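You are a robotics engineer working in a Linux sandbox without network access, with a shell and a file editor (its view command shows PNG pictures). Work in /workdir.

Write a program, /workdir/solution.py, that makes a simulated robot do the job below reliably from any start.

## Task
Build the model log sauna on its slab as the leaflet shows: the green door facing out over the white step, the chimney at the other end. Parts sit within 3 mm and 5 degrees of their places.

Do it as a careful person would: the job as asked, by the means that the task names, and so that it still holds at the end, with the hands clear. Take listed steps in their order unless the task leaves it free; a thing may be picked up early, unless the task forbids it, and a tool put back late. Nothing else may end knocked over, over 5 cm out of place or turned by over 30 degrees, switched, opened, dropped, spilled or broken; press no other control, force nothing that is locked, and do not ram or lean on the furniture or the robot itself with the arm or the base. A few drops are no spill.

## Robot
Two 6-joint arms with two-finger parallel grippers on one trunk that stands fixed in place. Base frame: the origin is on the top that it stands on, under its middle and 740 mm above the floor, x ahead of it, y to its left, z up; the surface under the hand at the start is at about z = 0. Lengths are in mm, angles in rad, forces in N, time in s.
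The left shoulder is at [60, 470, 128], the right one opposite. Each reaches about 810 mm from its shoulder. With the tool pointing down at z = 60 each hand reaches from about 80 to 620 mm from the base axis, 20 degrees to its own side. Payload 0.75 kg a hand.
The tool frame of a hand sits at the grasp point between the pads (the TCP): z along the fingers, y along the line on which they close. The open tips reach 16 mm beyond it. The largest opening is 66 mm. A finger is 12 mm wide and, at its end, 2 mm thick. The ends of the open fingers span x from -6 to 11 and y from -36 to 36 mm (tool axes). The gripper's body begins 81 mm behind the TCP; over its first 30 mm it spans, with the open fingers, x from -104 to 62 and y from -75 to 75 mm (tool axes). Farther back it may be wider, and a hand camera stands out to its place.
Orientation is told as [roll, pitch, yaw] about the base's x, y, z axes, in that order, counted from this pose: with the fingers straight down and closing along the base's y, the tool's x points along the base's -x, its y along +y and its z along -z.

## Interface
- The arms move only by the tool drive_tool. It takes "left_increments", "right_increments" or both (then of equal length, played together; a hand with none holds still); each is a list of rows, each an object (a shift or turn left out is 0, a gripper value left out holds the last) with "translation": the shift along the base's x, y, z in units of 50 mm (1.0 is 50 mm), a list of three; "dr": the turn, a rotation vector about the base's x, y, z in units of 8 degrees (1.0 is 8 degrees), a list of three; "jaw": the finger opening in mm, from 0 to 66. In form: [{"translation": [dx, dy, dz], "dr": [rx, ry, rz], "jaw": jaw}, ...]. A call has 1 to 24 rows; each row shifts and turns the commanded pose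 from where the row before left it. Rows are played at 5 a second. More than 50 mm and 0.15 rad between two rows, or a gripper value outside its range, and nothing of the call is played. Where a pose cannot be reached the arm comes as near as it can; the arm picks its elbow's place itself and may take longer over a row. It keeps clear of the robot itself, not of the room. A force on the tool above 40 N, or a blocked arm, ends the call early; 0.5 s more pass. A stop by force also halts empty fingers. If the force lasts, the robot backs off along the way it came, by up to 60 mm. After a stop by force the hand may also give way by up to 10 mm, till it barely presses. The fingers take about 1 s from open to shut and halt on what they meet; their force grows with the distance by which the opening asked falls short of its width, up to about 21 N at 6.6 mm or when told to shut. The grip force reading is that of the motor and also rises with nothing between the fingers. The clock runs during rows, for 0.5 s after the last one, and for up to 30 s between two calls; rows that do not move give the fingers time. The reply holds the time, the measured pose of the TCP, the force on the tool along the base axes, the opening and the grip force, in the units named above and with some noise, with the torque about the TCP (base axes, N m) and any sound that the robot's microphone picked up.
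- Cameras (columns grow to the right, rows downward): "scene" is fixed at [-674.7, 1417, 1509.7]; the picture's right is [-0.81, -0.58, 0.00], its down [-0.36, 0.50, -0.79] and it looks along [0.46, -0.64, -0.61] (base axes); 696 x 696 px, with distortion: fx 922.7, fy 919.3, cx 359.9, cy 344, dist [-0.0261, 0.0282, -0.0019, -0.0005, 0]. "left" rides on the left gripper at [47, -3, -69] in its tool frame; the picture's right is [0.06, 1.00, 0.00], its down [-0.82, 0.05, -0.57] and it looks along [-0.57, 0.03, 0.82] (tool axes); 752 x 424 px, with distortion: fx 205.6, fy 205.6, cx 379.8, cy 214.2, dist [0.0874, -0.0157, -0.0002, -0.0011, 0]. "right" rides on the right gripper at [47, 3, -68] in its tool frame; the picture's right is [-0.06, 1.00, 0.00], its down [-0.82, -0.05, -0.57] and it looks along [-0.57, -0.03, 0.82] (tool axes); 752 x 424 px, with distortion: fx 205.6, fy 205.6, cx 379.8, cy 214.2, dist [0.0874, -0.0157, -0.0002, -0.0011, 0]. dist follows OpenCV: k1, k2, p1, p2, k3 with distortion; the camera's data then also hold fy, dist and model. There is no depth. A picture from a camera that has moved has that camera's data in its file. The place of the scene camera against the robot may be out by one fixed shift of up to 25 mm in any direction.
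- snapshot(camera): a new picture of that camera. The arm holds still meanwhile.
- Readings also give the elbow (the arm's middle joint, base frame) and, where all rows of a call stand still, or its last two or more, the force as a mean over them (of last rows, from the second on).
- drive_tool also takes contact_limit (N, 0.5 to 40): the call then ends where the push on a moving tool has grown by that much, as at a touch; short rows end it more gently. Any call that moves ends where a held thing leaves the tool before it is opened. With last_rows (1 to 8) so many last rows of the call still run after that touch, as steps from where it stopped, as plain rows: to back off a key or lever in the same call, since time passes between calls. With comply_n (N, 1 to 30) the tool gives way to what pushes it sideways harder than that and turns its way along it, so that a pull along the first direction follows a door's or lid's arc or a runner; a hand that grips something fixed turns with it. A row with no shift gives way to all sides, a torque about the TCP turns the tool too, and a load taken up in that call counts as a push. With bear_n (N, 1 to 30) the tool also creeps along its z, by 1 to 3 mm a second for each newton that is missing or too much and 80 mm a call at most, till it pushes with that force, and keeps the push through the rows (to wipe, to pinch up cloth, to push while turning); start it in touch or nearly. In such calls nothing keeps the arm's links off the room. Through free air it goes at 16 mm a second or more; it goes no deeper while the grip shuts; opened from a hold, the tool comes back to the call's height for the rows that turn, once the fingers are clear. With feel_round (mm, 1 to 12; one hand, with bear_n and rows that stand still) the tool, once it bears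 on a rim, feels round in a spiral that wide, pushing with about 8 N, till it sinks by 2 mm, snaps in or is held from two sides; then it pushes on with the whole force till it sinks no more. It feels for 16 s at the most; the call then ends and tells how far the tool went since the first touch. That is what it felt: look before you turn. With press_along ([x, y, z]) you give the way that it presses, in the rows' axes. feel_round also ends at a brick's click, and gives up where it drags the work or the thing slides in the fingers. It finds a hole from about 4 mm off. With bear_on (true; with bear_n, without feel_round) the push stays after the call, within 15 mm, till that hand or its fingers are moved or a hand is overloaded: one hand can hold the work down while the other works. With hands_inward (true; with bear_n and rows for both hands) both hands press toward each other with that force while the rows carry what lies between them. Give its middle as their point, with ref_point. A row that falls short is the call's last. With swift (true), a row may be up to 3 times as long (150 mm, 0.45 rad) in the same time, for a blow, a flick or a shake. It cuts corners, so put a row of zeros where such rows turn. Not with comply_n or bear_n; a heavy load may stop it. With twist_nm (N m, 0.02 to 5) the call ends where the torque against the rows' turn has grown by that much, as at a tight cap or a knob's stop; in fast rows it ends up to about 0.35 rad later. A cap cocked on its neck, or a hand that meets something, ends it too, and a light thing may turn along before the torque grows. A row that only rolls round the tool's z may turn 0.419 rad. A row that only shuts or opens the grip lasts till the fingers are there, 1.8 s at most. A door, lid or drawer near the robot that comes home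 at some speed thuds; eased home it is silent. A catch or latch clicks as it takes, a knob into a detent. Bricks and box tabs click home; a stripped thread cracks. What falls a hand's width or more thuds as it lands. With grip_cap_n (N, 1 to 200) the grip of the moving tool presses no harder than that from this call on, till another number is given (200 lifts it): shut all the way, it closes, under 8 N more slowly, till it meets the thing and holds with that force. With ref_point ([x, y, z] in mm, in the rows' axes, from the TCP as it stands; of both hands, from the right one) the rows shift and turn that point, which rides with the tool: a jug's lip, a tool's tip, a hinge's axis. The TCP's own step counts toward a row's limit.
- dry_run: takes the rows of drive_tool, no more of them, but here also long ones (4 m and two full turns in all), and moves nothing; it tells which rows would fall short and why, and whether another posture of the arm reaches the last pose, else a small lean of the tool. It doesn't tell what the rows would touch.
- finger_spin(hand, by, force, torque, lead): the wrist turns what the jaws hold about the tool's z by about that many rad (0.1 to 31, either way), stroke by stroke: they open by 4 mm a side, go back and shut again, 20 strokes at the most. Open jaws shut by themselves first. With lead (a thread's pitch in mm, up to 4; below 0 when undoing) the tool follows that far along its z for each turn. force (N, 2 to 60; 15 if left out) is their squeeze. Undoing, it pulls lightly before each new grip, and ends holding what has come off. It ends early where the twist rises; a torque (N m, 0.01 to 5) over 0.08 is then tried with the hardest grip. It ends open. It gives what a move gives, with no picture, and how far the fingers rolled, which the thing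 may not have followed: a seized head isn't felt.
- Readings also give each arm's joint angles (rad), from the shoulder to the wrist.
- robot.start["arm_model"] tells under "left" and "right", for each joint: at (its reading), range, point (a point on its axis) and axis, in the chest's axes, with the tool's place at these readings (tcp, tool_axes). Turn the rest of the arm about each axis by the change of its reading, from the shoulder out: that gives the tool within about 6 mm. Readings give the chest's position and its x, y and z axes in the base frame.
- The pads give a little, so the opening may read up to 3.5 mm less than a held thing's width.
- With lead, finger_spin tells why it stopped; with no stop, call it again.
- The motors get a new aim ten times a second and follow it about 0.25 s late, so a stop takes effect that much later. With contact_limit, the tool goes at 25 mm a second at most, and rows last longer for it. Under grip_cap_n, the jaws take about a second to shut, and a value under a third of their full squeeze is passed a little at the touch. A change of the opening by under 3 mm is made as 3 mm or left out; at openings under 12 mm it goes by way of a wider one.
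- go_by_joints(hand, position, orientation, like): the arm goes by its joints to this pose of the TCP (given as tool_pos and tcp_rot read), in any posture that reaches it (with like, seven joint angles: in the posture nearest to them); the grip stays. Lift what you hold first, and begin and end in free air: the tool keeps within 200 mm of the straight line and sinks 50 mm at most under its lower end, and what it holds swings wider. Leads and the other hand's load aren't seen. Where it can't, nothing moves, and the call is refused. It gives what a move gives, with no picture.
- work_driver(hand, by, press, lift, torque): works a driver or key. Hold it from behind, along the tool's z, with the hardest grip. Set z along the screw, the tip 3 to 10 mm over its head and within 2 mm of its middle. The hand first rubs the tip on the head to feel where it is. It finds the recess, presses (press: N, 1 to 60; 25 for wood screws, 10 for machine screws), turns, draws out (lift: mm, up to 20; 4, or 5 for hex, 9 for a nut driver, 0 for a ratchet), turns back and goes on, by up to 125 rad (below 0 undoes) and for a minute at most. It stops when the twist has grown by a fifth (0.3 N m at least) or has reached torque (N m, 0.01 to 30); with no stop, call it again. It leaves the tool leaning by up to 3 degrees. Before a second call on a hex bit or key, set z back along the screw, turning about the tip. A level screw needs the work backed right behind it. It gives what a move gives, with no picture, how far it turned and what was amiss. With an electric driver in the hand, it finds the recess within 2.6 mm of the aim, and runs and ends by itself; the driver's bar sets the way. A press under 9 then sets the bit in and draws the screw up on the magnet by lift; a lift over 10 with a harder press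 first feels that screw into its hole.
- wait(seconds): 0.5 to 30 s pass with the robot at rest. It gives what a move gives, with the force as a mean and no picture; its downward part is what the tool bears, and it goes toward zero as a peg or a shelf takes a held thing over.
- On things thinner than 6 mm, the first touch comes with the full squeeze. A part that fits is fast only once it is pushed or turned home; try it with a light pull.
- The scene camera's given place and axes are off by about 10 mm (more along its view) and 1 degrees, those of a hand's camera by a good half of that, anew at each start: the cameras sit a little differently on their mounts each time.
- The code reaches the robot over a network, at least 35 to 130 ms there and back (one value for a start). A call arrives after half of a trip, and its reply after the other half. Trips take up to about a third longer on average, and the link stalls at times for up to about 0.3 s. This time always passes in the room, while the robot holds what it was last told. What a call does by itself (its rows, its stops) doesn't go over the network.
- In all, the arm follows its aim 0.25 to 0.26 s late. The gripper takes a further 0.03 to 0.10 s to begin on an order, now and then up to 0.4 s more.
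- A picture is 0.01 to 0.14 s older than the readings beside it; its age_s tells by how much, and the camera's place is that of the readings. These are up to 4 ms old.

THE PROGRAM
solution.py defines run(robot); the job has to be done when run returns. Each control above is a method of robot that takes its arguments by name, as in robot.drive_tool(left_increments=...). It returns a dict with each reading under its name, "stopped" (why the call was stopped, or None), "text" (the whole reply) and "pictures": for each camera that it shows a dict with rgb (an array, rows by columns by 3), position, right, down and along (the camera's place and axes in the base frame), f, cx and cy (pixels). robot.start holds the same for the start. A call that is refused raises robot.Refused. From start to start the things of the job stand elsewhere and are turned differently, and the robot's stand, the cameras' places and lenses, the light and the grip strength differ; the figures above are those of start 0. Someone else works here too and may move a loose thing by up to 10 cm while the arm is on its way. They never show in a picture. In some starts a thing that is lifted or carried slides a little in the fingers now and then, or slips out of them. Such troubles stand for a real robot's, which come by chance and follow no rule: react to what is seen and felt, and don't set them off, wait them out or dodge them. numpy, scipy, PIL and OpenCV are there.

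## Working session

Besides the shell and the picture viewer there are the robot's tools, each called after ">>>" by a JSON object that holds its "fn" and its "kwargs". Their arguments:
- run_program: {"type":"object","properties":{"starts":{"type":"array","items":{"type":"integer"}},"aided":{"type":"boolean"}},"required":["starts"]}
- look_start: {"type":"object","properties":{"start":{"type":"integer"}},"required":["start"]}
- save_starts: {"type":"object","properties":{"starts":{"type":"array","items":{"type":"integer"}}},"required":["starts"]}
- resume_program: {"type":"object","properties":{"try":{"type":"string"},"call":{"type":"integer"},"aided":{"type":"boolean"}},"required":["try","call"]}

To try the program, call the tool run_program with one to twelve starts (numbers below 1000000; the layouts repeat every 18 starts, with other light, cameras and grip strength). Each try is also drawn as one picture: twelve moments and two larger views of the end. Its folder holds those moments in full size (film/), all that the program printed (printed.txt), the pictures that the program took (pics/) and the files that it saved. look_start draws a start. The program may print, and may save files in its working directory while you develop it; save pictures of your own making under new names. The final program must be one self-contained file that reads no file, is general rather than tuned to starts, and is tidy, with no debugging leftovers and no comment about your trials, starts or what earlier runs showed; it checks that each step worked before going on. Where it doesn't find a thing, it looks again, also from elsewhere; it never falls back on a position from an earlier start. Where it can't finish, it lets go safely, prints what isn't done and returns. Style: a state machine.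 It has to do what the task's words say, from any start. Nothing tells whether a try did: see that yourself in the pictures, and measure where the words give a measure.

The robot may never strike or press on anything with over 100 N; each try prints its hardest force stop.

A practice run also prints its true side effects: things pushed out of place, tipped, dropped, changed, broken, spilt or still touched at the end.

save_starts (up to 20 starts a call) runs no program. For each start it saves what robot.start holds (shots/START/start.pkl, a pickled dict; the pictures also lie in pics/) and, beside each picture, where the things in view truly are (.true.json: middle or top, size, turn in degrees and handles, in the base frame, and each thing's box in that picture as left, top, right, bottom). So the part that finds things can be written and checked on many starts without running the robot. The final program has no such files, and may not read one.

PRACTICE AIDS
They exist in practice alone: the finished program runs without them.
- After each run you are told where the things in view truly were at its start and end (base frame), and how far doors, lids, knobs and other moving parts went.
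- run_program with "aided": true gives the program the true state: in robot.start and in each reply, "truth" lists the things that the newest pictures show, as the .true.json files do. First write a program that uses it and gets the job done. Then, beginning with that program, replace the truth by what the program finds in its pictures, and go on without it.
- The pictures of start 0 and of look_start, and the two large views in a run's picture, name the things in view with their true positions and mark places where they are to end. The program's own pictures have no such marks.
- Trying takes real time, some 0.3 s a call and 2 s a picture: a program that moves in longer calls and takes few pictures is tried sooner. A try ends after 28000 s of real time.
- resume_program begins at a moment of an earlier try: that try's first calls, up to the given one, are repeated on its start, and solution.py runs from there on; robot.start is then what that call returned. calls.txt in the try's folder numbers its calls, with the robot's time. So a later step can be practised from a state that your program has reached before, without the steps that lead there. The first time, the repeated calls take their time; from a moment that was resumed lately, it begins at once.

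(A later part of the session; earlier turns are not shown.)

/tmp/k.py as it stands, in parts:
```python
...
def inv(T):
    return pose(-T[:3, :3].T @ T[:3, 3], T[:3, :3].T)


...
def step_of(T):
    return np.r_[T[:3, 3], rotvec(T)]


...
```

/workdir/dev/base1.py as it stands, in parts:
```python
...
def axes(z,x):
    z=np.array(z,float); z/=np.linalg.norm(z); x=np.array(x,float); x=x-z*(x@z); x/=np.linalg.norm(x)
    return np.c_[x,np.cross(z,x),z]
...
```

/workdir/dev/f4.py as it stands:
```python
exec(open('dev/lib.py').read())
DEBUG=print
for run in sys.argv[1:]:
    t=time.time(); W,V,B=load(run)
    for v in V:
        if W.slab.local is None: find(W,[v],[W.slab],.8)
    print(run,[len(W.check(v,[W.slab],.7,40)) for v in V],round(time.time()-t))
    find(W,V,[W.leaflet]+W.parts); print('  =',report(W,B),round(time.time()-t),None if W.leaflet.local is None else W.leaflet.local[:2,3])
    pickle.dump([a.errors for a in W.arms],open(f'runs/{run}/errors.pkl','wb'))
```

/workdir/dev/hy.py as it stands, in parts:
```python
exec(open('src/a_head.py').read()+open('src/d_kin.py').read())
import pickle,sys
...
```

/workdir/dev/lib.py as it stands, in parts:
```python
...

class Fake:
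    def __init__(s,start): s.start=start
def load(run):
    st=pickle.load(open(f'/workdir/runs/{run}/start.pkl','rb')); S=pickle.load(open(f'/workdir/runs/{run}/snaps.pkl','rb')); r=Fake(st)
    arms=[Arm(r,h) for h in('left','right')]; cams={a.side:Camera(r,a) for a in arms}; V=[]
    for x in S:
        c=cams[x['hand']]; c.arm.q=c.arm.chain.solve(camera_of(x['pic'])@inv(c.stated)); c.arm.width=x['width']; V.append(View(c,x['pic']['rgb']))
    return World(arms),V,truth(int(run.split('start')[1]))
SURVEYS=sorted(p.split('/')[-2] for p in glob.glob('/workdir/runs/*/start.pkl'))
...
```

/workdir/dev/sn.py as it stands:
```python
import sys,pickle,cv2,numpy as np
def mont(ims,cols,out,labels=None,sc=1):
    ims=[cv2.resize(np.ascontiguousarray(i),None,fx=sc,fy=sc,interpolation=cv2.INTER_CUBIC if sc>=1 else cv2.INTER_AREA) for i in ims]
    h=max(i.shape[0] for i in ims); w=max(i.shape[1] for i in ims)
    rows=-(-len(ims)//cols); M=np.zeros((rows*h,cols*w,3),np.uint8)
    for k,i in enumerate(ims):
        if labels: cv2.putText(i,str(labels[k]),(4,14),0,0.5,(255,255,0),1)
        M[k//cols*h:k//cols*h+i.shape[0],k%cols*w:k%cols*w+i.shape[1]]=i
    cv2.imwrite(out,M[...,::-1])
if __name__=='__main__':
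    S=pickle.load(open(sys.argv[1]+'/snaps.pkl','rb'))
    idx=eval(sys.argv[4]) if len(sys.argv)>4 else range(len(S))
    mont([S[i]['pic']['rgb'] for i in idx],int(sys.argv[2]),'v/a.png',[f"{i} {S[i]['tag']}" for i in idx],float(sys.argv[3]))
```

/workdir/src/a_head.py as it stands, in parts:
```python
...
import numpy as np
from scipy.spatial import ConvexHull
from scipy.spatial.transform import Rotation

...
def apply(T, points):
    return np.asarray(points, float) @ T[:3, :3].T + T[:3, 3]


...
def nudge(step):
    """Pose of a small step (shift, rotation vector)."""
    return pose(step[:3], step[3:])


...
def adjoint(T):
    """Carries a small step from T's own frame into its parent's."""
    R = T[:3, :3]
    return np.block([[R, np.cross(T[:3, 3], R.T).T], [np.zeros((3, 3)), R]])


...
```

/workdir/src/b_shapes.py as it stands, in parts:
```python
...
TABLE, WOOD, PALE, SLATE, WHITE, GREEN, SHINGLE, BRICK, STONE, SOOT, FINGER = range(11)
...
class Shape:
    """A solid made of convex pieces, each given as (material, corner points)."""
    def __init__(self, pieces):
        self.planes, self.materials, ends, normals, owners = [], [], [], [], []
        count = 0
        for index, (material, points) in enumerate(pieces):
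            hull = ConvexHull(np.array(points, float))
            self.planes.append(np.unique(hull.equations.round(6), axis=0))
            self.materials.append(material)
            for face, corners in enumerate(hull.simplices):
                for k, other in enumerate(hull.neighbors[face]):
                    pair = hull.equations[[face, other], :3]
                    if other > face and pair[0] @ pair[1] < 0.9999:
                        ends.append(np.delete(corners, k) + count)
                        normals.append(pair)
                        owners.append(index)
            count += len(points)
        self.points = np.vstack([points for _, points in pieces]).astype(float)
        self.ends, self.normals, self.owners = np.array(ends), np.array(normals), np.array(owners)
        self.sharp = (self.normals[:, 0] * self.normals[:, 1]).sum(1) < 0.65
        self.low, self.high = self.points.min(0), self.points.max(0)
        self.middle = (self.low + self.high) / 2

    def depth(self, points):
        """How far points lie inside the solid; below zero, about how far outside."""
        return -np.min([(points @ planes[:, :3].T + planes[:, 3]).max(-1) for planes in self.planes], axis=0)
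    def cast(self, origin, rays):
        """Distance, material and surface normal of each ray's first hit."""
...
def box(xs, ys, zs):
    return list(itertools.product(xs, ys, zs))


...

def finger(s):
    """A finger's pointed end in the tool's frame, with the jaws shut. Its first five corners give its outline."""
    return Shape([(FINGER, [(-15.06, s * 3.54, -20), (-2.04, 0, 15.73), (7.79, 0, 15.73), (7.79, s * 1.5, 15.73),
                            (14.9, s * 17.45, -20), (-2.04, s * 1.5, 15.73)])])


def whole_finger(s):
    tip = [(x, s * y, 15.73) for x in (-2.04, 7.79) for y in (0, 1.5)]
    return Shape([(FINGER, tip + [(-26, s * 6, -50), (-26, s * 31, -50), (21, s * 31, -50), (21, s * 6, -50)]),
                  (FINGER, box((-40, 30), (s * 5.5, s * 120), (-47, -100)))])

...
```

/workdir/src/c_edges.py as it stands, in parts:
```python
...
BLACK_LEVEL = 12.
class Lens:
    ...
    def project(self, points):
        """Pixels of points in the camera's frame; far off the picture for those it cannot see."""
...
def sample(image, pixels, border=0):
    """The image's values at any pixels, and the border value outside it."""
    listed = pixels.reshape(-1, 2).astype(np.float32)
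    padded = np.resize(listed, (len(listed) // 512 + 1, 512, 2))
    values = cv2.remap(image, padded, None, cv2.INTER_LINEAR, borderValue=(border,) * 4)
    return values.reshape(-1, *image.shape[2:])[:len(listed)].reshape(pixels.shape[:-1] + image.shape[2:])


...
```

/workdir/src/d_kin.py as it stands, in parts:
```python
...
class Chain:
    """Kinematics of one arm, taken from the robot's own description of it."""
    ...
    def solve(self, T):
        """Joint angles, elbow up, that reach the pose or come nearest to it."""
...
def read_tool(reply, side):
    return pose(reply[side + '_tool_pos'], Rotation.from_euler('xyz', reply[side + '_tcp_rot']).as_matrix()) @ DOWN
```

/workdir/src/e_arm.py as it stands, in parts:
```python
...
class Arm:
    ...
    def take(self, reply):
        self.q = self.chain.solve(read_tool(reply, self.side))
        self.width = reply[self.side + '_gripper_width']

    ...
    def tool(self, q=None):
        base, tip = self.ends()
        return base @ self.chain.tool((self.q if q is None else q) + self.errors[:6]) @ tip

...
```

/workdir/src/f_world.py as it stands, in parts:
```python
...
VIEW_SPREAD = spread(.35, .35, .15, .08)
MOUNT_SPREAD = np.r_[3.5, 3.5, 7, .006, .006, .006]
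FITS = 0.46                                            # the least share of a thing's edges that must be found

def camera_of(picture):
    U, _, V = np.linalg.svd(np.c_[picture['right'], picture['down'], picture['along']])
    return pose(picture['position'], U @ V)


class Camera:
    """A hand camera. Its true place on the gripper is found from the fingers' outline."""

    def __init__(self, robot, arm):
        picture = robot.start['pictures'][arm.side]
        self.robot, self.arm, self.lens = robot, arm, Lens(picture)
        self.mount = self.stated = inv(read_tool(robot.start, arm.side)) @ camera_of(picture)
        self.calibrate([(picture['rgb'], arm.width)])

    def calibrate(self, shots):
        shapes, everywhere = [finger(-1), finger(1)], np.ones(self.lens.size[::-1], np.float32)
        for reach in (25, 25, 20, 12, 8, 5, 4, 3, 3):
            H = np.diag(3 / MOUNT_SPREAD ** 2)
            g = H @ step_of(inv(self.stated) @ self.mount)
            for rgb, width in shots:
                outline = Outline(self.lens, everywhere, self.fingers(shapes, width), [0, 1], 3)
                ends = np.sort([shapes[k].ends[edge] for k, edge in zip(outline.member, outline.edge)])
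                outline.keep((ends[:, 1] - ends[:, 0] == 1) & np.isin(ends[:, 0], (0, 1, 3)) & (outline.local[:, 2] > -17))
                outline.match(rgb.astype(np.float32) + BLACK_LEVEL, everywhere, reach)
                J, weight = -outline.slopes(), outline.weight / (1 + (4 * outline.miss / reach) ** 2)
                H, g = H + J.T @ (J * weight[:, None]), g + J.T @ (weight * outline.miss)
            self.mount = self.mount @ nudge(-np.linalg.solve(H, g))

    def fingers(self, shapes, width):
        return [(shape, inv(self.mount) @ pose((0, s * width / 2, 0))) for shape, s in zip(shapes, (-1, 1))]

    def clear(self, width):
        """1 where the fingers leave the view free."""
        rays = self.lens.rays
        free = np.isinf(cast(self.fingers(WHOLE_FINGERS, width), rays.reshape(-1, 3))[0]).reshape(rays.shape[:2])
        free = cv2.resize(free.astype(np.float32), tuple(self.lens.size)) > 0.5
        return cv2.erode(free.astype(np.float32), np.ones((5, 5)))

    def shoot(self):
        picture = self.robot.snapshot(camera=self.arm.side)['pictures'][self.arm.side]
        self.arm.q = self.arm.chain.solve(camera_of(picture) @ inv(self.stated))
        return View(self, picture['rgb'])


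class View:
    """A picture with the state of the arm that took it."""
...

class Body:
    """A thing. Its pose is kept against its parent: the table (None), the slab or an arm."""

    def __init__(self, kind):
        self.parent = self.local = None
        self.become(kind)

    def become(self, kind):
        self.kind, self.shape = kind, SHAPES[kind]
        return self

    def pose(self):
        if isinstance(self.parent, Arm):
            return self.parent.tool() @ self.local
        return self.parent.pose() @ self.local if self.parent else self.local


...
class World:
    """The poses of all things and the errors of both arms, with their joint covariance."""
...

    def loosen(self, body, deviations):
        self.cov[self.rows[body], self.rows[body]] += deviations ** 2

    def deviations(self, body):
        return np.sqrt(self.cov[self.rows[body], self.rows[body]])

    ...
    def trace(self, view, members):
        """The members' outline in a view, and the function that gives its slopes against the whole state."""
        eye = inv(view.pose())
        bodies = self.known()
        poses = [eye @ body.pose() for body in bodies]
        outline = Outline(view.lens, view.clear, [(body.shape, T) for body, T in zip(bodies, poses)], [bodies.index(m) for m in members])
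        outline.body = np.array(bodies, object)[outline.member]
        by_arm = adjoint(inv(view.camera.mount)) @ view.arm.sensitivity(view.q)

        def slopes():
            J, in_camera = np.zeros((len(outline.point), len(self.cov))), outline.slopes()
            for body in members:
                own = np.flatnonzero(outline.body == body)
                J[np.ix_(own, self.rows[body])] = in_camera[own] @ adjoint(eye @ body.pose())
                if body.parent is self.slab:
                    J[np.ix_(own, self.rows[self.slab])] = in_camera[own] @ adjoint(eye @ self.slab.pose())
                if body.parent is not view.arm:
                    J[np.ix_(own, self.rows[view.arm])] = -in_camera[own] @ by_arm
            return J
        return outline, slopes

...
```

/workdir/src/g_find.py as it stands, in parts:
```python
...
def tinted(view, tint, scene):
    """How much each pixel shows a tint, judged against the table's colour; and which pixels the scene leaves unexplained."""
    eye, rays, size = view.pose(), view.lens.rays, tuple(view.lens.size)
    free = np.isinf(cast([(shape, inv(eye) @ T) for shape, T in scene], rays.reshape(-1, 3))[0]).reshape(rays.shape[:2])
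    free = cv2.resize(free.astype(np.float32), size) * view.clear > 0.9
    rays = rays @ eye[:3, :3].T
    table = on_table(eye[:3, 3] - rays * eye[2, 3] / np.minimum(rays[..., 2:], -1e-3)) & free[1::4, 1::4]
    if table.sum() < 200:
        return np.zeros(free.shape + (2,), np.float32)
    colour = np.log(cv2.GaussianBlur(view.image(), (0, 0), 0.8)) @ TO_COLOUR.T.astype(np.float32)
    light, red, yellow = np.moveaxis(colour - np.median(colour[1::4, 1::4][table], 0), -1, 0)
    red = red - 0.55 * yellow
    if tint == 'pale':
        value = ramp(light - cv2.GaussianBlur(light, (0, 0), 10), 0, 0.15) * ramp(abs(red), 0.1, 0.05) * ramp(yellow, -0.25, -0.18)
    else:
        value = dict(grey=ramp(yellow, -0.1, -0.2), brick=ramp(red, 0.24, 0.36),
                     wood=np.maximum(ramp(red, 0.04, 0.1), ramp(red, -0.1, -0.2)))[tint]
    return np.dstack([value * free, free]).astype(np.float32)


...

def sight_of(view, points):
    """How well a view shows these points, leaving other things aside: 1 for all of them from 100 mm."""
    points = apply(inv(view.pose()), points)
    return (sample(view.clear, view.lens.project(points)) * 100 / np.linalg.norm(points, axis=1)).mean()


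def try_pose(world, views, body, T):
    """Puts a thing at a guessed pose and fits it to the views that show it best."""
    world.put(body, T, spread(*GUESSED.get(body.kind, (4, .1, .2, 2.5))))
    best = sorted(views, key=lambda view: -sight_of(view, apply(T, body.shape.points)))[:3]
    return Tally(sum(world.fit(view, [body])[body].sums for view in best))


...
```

View /workdir/v/a.png

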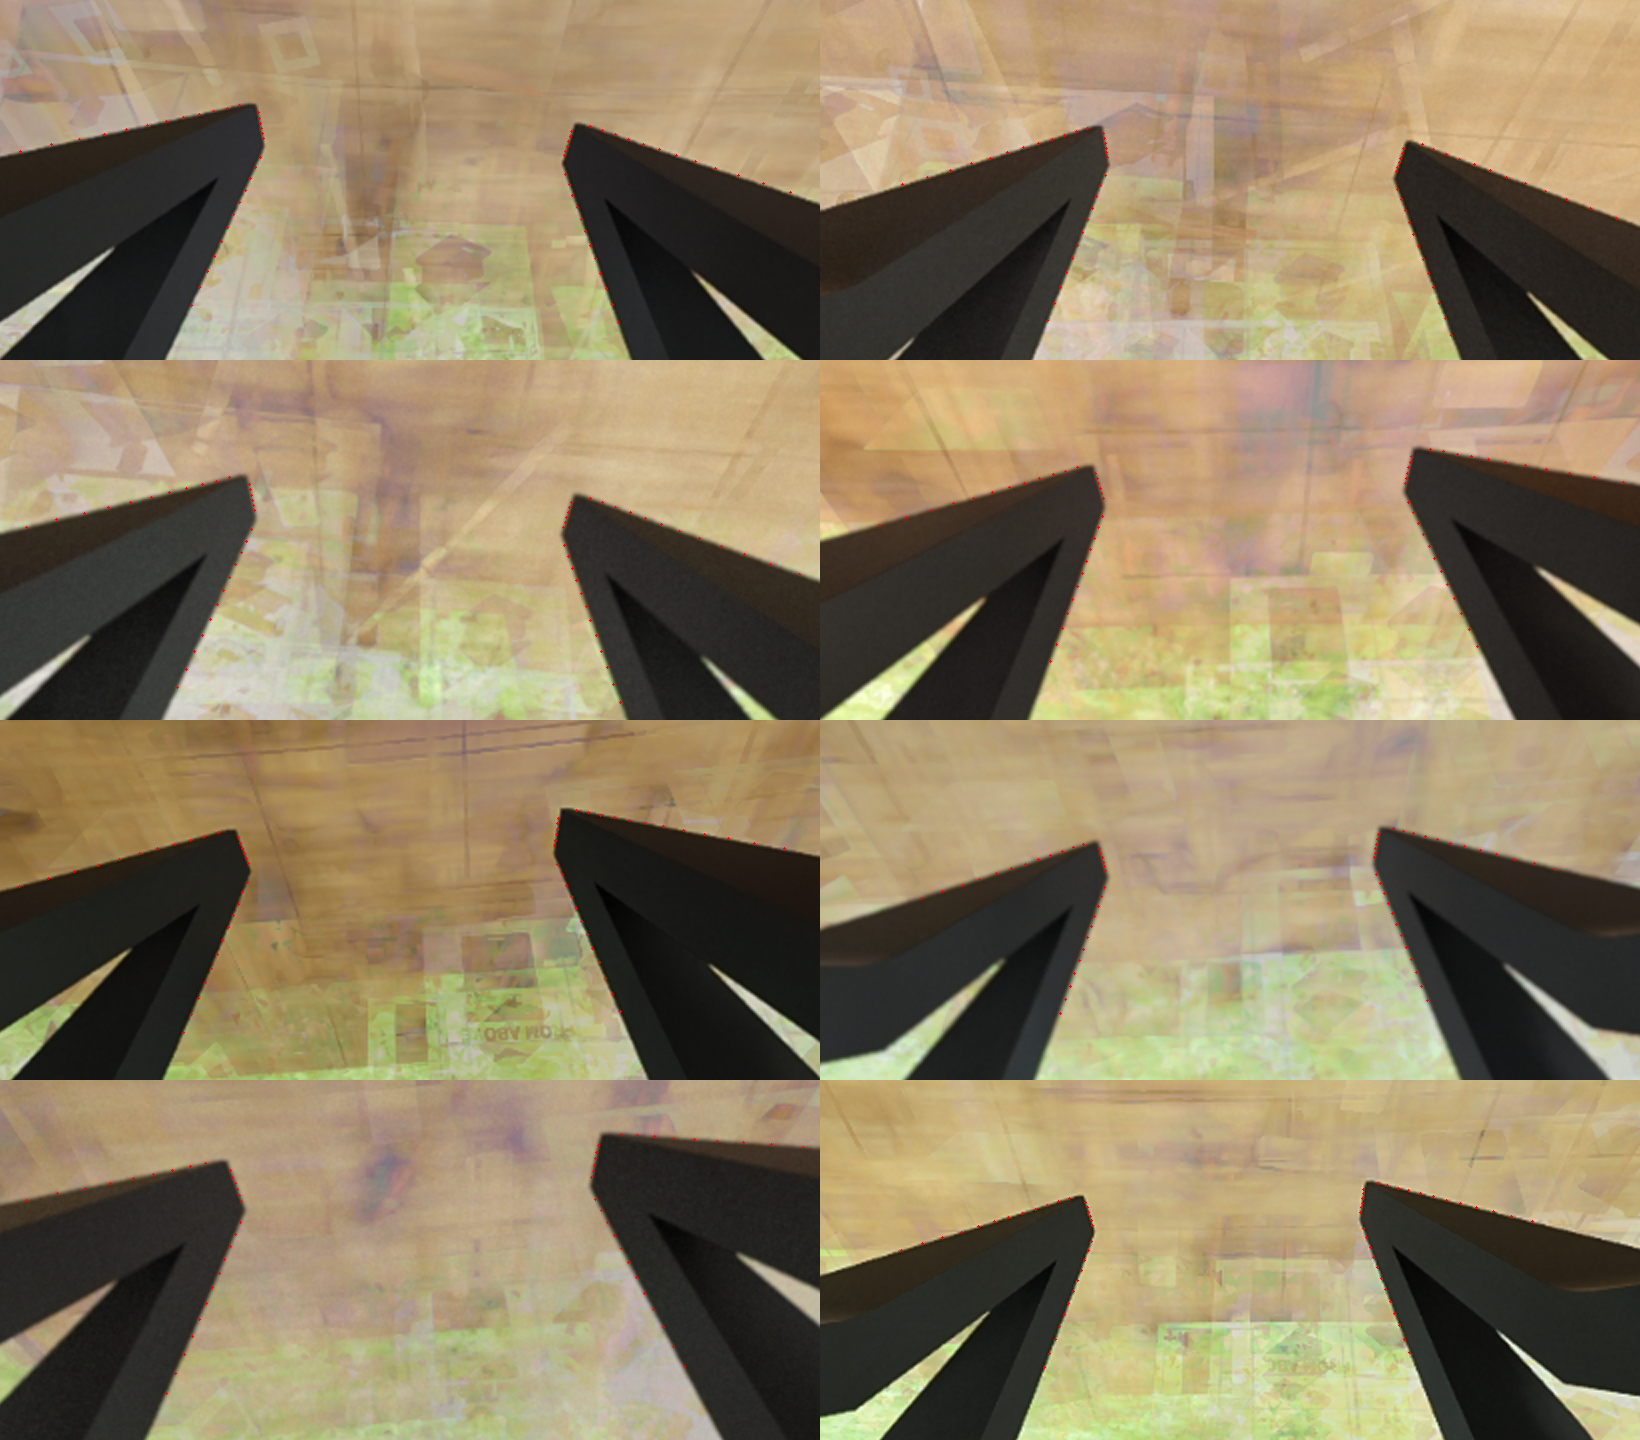

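```bash
cd /workdir; export OMP_NUM_THREADS=1 OPENBLAS_NUM_THREADS=1; cat > dev/m4.py <<'E'
exec(open('dev/lib.py').read())
for h in('left','right'):
  A=[]
  for run in SURVEYS[-4:]:
    st=pickle.load(open(f'runs/{run}/start.pkl','rb')); S=pickle.load(open(f'runs/{run}/snaps.pkl','rb'))
    ch=Chain(st,h); A.append([step_of(inv(ch.tool(x['q']))@camera_of(x['pic']))*np.r_[1,1,1,57,57,57] for x in S if x['hand']==h])
  A=np.array(A); print(A.mean((0,1))); print(np.hstack(list((A-A.mean((0,1)))[...,:3])))
print(S[0]['pic'].keys(), S[0]['pic']['position'], S[0]['pic']['right'])
S=pickle.load(open('runs/006_start0/snaps.pkl','rb')); print(S[0].keys(), S[0]['read'])
E
python3 dev/m4.py; cat dev/base2.py | head -40
```

```text
[ 47.27  -2.7  -68.69 -27.91 -26.27  83.22]
[[-0.06  0.73 -0.15 -0.78  0.55 -0.01  0.41 -0.74  0.08  0.74 -0.42 -0.02]
 [ 0.64 -0.3  -0.09  0.26  0.33  0.04 -0.54 -0.71  0.12 -0.3  -0.65  0.26]
 [-1.07 -0.29  0.3  -1.29 -0.53 -0.15  0.37  0.46 -0.21 -0.28  0.56 -0.03]
 [-0.24  0.7  -0.1  -0.45  0.63 -0.31  0.44 -0.66 -0.1   0.54 -0.32  0.08]
 [-0.22  0.83 -0.01 -0.52  0.49 -0.14  0.18 -0.5  -0.26  0.84 -0.37  0.07]
 [-0.18  0.41  0.3  -0.69  0.82  0.01  0.24 -0.67 -0.1   0.29 -0.31 -0.16]
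 [-0.19  0.85  0.03 -0.8   0.73  0.19  0.39 -0.5   0.02  0.84 -0.39 -0.24]
 [ 0.94 -0.33  0.13  0.64  0.36  0.26 -0.69 -0.63  0.   -0.29 -0.85  0.04]
 [-0.08  0.41 -0.21 -0.77  0.45 -0.05  0.46 -0.48  0.34  0.64 -0.04  0.11]
 [ 0.05  0.76 -0.09 -0.8   0.65 -0.16  0.5  -0.96  0.23  0.83 -0.07 -0.02]]
[ 47.02   2.81 -68.79 -26.72 -28.33  89.78]
[[ 0.02 -0.22  0.06 -0.07 -0.07 -0.19 -0.01  0.24  0.1  -0.01  0.28 -0.1 ]
 [ 0.21 -0.43  0.03  0.31  0.02 -0.19 -0.15  0.05 -0.2  -0.01 -0.15 -0.21]
 [-0.28  0.28  0.1  -0.26  0.1  -0.4   0.06  0.24  0.13  0.23 -0.24  0.01]
 [-0.17 -0.11 -0.03  0.17 -0.33  0.1  -0.08  0.42 -0.17 -0.2  -0.18  0.07]
 [-0.02 -0.11  0.06  0.23 -0.3  -0.26  0.05  0.11  0.12 -0.06  0.17  0.16]
 [-0.21 -0.08 -0.25 -0.22 -0.3   0.04 -0.04  0.04  0.24 -0.3   0.04 -0.14]
 [-0.08 -0.14  0.04  0.11  0.03  0.02 -0.08 -0.12  0.15 -0.1   0.28  0.04]
 [ 0.23  0.01 -0.09  0.08 -0.06  0.14 -0.04  0.04  0.08 -0.04  0.13  0.13]
 [ 0.33  0.    0.27  0.36 -0.25  0.34 -0.07  0.15 -0.06 -0.09  0.37  0.04]
 [ 0.04  0.04  0.04  0.11 -0.12 -0.11  0.24  0.32  0.09 -0.2  -0.16 -0.19]]
dict_keys(['position', 'right', 'down', 'along', 'f', 'cx', 'cy', 'fy', 'dist', 'model', 'age_s', 'rgb']) [210.5  36.9 335.1] [-0.06  1.    0.01]
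dict_keys(['tag', 'hand', 'pic', 'read', 'cmd', 'move']) {'stopped': None, 't': 19.4, 'left_tool_pos': [249.5, 331.2, 206.1], 'left_tcp_rot': [-0.007, 0.599, 0.007], 'left_contact_force': [-2.8, 1.6, -1.3], 'left_mean force': [-2.85, 1.34, -1.53], 'left_moment': [-0.02, -0.07, -0.04], 'left_gripper_width': 65.9, 'left_finger_force': 0.1, 'left_joint angles': [0.424, -0.072, 0.0, 1.847, 0.26, 1.909, 0.452], 'left_elbow': [94.2, 454.0, 432.0], 'right_tool_pos': [229.9, -469.7, 253.9], 'right_tcp_rot': [0.021, 0.002, 0.002], 'right_contact_force': [2.6, 0.7, 2.2], 'right_mean force': [2.13, 1.11, 2.14], 'right_moment': [-0.04, 0.07, -0.05], 'right_gripper_width': 65.9, 'right_finger_force': 0.1, 'right_joint angles': [-0.023, -0.621, 0.0, 2.035, 0.021, 1.73, -0.021], 'right_elbow': [-66.1, -467.0, 407.0], 'chest position': [0.1, -0.0, 128.2], 'chest axes': [[1.0, 0.0, 0.0], [0.0, 1.0, 0.0], [0.0, 0.0, 1.0]]}
import pickle
np.set_printoptions(precision=3,suppress=True,linewidth=200)
LOG=open('log.txt','w'); SNAPS=[]; MOVES=[]
def say(*a): print(*a,file=LOG,flush=True)
def clean(w): return {k:v for k,v in w.items() if k not in('pictures','text','truth')}
class XArm:
    def __init__(s,robot,h):
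        s.r=robot; s.h=h; s.ch=Chain(robot.start,h); s.T=read_tool(robot.start,h); s.last=robot.start
    def path(s,Ts,jaw=None,still=0,**kw):
        rows=[]; T0=s.T
        for T in Ts:
            rows.append(dict(translation=list((T[:3,3]-T0[:3,3])/50),dr=list(rotvec(T[:3,:3]@T0[:3,:3].T)/np.radians(8)))); T0=T
        rows+=[dict(translation=[0,0,0]) for _ in range(still)]
        if jaw is not None: rows[0]['jaw']=jaw
        for i in range(0,len(rows),24):
            o=s.last=s.r.drive_tool(**{s.h+'_increments':rows[i:i+24]},**kw)
        s.T=Ts[-1]
        extra=[k for k in o if not k.startswith(('left_','right_','chest')) and k not in('text','t','stopped','truth','pictures') and 'allow' not in k]
        if extra or o['stopped']: say(s.h,o['stopped'],{k:o[k] for k in extra}); s.T=read_tool(o,s.h)
        MOVES.append(dict(hand=s.h,path=Ts,read=clean(o),ok=not(extra or o['stopped'])))
        return o
    def go(s,T,step=40,**kw):
        q0,q1=s.ch.solve(s.T),s.ch.solve(T)
        n=int(max(1,np.ceil(np.linalg.norm(T[:3,3]-s.T[:3,3])/step*1.15),np.ceil(np.abs(q1-q0).sum()/0.14)))
        Ts=[]
        for k in range(1,n+1):
            X=s.ch.tool(q0+(q1-q0)*k/n); X[2,3]=s.T[2,3]+(T[2,3]-s.T[2,3])*k/n; Ts.append(X)
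        return s.path(Ts[:-1]+[T],**kw)
    def snap(s,tag=''):
        w=s.r.wait(seconds=0.5)
        o=s.r.snapshot(camera=s.h); SNAPS.append(dict(tag=tag,hand=s.h,pic=o['pictures'][s.h],read=clean(w),cmd=s.T,move=len(MOVES)))
def dump(robot): pickle.dump(SNAPS,open('snaps.pkl','wb')); pickle.dump(dict(moves=MOVES,start=robot.start),open('moves.pkl','wb'))
```

```bash
cd /workdir; export OMP_NUM_THREADS=1 OPENBLAS_NUM_THREADS=1; python3 - <<'E'
s=open('src/a_head.py').read()
s=s.replace("from scipy.spatial import ConvexHull\n","from scipy.ndimage import distance_transform_edt, map_coordinates, maximum_filter1d\nfrom scipy.optimize import least_squares\nfrom scipy.spatial import ConvexHull\n")
open('src/a_head.py','w').write(s)

s=open('src/b_shapes.py').read()
a=s.index("def finger(s):")
s=s[:a]+'''def finger(s):
    """All of a finger that can block the hand camera's view, in the tool's frame with the jaws shut."""
    tip = [(x, s * y, 15.7) for x in (-2, 8) for y in (0, 1.5)]
    return Shape([(FINGER, tip + [(-26, s * 6, -50), (-26, s * 31, -50), (22, s * 31, -50), (22, s * 6, -50)]),
                  (FINGER, box((-40, 30), (s * 5.5, s * 120), (-47, -100)))])


FINGERS = [finger(-1), finger(1)]
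FINGER_RIM = np.array([(-14.41, 3.35, -20), (-1.93, 0, 15.73), (8.04, 0, 15.73), (8.04, 1.38, 15.73), (15.26, 16.69, -20)])
'''
s=s.replace("        self.middle = (self.low + self.high) / 2\n","""        self.middle = (self.low + self.high) / 2
        wires = [np.linspace(a, b, int(np.linalg.norm(b - a) / 10) + 2) for a, b in self.points[self.ends]]
        self.wires = np.unique(np.vstack(wires).round(), axis=0)
""")
open('src/b_shapes.py','w').write(s)

s=open('src/f_world.py').read()
a=s.index("def camera_of"); b=s.index("class Body")
s=s[:a]+'''class Camera:
    """A hand camera. Its true place on the gripper is found from the fingers' outline."""

    def __init__(self, robot, arm):
        picture = robot.start['pictures'][arm.side]
        U, _, V = np.linalg.svd(np.c_[picture['right'], picture['down'], picture['along']])
        self.robot, self.arm, self.lens, self.masks = robot, arm, Lens(picture), {}
        self.mount = inv(read_tool(robot.start, arm.side)) @ pose(picture['position'], U @ V)

    def calibrate(self, views):
        """Takes views at one opening: only the fingers are dark in nearly all of them."""
        red = np.percentile([view.rgb[..., 0] for view in views], 80, axis=0).astype(np.float32)
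        red = cv2.resize(red, None, fx=3, fy=3, interpolation=cv2.INTER_CUBIC)
        dark = red < np.percentile(red, [15, 70]).mean() + 4
        distance = (distance_transform_edt(~dark) - distance_transform_edt(dark)) / 3
        rim = np.vstack([np.linspace(*FINGER_RIM[edge], count + 2)[1:-1] for edge, count in (([1, 0], 12), ([1, 2], 5), ([3, 4], 12))])
        rim = np.vstack([(rim + (0, views[0].width / 2, 0)) * (1, s, 1) for s in (-1, 1)])

        def misses(step):
            pixels = self.lens.project(apply(inv(self.mount @ nudge(step * MOUNT_SPREAD)), rim))
            return np.r_[map_coordinates(distance, 3 * pixels.T[::-1] + 1, order=1, mode='nearest'), step]

        guesses = [np.r_[shift, 0, 0, 0] for shift in itertools.product(np.arange(-3.5, 3.6, 0.7), repeat=3)]
        best = least_squares(misses, min(guesses, key=lambda step: abs(misses(step)).clip(0, 8).sum()), loss='soft_l1')
        self.mount, self.masks = self.mount @ nudge(best.x * MOUNT_SPREAD), {}

    def clear(self, width):
        """1 where the fingers leave the view free."""
        width = 2 * int(width / 2)
        if width not in self.masks:
            fingers = [(shape, inv(self.mount) @ pose((0, s * width / 2, 0))) for shape, s in zip(FINGERS, (-1, 1))]
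            free = np.isinf(cast(fingers, self.lens.rays.reshape(-1, 3))[0]).reshape(self.lens.rays.shape[:2])
            free = cv2.resize(free.astype(np.float32), tuple(self.lens.size)) > 0.5
            self.masks[width] = cv2.erode(free.astype(np.float32), np.ones((5, 5)))
        return self.masks[width]

    def sight(self, tool, width, points):
        """How well points show from this tool pose, leaving other things aside: 1 for all of them from 100 mm."""
        points = apply(inv(tool @ self.mount), points)
        return (sample(self.clear(width), self.lens.project(points)) * 100 / np.linalg.norm(points, axis=1)).mean()

    def shoot(self):
        self.arm.take(self.robot.wait(seconds=0.5))
        return View(self, self.robot.snapshot(camera=self.arm.side)['pictures'][self.arm.side]['rgb'])


class View:
    """A picture with the state of the arm that took it."""

    def __init__(self, camera, rgb):
        self.camera, self.arm, self.lens = camera, camera.arm, camera.lens
        self.rgb, self.q, self.width = rgb, camera.arm.q, camera.arm.width

    def image(self):
        return self.rgb.astype(np.float32) + BLACK_LEVEL

    def clear(self):
        return self.camera.clear(self.width)

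    def pose(self):
        return self.arm.tool(self.q) @ self.camera.mount

    def sight(self, points):
        return self.camera.sight(self.arm.tool(self.q), self.width, points)


'''+s[b:]
s=s.replace("view.clear,","view.clear(),").replace("MOUNT_SPREAD = np.r_[3.5, 3.5, 7, .006, .006, .006]","MOUNT_SPREAD = np.r_[3.5, 3.5, 7, .007, .007, .007]")
s=s.replace('''    def loosen(self, body, deviations):
        self.cov[self.rows[body], self.rows[body]] += deviations ** 2
''','''    def loosen(self, body, deviations):
        """Allows for a move of the thing, by so much along and about its parent's axes."""
        J = adjoint(inv(body.local)) * deviations
        self.cov[np.ix_(self.rows[body], self.rows[body])] += J @ J.T
''')
open('src/f_world.py','w').write(s)

s=open('src/g_find.py').read()
a=s.index("def sight_of"); b=s.index("def try_pose")
s=s[:a]+s[b:]
s=s.replace("sight_of(view, apply(T, body.shape.points))","view.sight(apply(T, body.shape.wires))").replace("view.clear >","view.clear() >")
open('src/g_find.py','w').write(s)

s=open('dev/lib.py').read()
a=s.index("FD=dict"); b=s.index("class Fake")
s=s[:a]+s[b:]
s=s.replace("c.arm.q=c.arm.chain.solve(camera_of(x['pic'])@inv(c.stated))","c.arm.q=x['q']").replace("    return World(arms),V,","    for c in cams.values(): c.calibrate([v for v in V if v.camera is c])\n    return World(arms),V,")
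open('dev/lib.py','w').write(s)
E
python3 dev/f4.py 011_start37 011_start44 009_start24 010_start28 > v/o1.txt 2>&1 & python3 dev/f4.py 011_start53 011_start45 010_start20 008_start31 > v/o2.txt 2>&1; wait; cat v/o1.txt v/o2.txt | grep -E '^(0|  =|leaf|Trace|.*Error)'; grep -A4 -E '^011_start4' v/o?.txt | grep 'try leaf'; python3 -c "
exec(open('dev/lib.py').read())
st=pickle.load(open('shots/0/start.pkl','rb')); c=Chain(st,'left'); print(c.limits,c.sign,c.upper,c.fore,c.hand)"
```

```text
011_start37 [0, 0, 0, 0, 0, 0, 0, 0, 0, 0, 0, 0, 0, 0, 0, 0, 0, 0, 0, 1] 12
leaflet [567.15  96.43] 0.0 [2.01 0.67 0.67 0.  ]
  = sl 1/1, lo 1/0, lo 1/-1, lo 1/-1, lo 0/0, lo 1/-0, lo 1/-0, do 1/-1, do 1/-0, sh 2/0, sh 1/-1, ga 2/-0, ga 1/-0, be 4/-1, ro 1/0, ch 1/-0 54 [566.4   95.74]
011_start44 [0, 0, 0, 0, 0, 0, 0, 0, 0, 0, 0, 0, 0, 0, 0, 0, 0, 0, 0, 0] 7
  = sl 2/0, lo 1/-1, lo 1/-0, lo 1/-0, lo 1/-1, lo 2/-0, lo 2/-1, do 2/-0, do 2/-0, sh 3/-0, sh 3/-0, ga 3/0, ga 1/-0, be 1/-1, ro 3/0, ch 1/0 40 None
009_start24 [0, 0, 0, 0, 0, 0, 0, 0, 0, 0, 0, 0, 0, 0, 0, 0, 0, 0] 12
leaflet [558.14  48.61] 3.0 [2.03 0.67 0.68 0.  ]
  = sl 2/1, lo 2/0, lo 2/-1, lo 1/-1, lo 1/-0, lo 1/-0, lo 1/-0, do 2/-1, do 3/0, sh 3/-1, sh 2/-0, ga 3/-0, gable:MISSING, be 1/-0, ro 2/-0, ch 1/-1 44 [557.85  48.65]
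010_start28 [0, 0, 0, 0, 0, 0, 0, 0, 0, 0, 0, 0, 0, 0, 0, 0, 0, 0] 8
leaflet [548.18  86.36] 1.0 [1.93 0.74 0.44 0.  ]
  = sl 2/0, lo 0/-0, lo 1/-0, lo 1/-1, lo 1/-1, lo 1/0, lo 6/1, do 1/1, do 1/1, sh 0/0, sh 1/1, ga 0/0, ga 1/-0, be 0/-0, ro 1/-0, ch 1/0 46 [546.93  85.7 ]
011_start53 [0, 0, 0, 0, 0, 0, 0, 0, 0, 0, 0, 0, 0, 0, 0, 0, 0, 0, 0, 0] 12
leaflet [558.41  68.81] 0.0 [2.07 0.75 0.58 0.  ]
  = sl 4/0, lo 1/0, lo 0/-0, lo 2/-0, lo 1/-0, lo 1/0, lo 1/-1, do 2/0, do 2/0, sh 1/0, sh 1/-1, ga 1/-0, ga 2/-0, be 3/-0, ro 2/-0, ch 1/0 53 [557.73  69.62]
011_start45 [0, 0, 0, 0, 1, 0, 0, 0, 0, 0, 0, 0, 0, 0, 0, 0, 0, 0, 0, 0] 7
  = sl 6/0, lo 1/0, lo 1/-0, lo 1/-0, lo 1/-0, lo 1/0, lo 0/-1, do 0/0, do 1/0, sh 1/-0, sh 1/-0, ga 1/-0, ga 1/0, be 3/-0, ro 1/-0, chimney:MISSING 41 None
010_start20 [0, 0, 0, 0, 0, 0, 0, 0, 0, 0, 0, 0, 0, 0, 0, 0, 0, 0] 6
leaflet [564.71  16.84] -0.0 [2.06 0.65 0.76 0.  ]
  = sl 9/-0, lo 0/-0, lo 1/-1, lo 1/-0, lo 2/-1, lo 1/-0, lo 1/0, do 2/0, do 1/-0, sh 1/0, sh 1/-0, ga 1/-0, ga 0/-1, be 2/-1, ro 2/0, ch 0/0 39 [565.04  16.61]
008_start31 [0, 0, 0, 0, 0, 0, 0, 0, 0, 0, 0, 0, 0, 0, 0, 0, 0, 0] 8
leaflet [527.75   0.17] -2.0 [2.13 0.81 0.5  0.  ]
  = sl 3/1, lo 3/-1, lo 2/-0, lo 2/-1, lo 1/-1, lo 1/0, lo 0/-0, do 3/-1, do 4/-0, sh 2/-1, sh 2/-0, ga 4/-0, ga 2/0, be 3/-1, ro 2/0, ch 2/-0 47 [528.51  -0.2 ]
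[[-3.05  3.05]
 [-1.82  1.22]
 [ 0.03  3.11]
 [-3.05  3.05]
 [-1.83  2.2 ]
 [-3.05  3.05]] [-1.  1.  1. -1.  1. -1.] [ 59.63  -0.   300.2 ] 300.00509995209364 199.74999374217762
```

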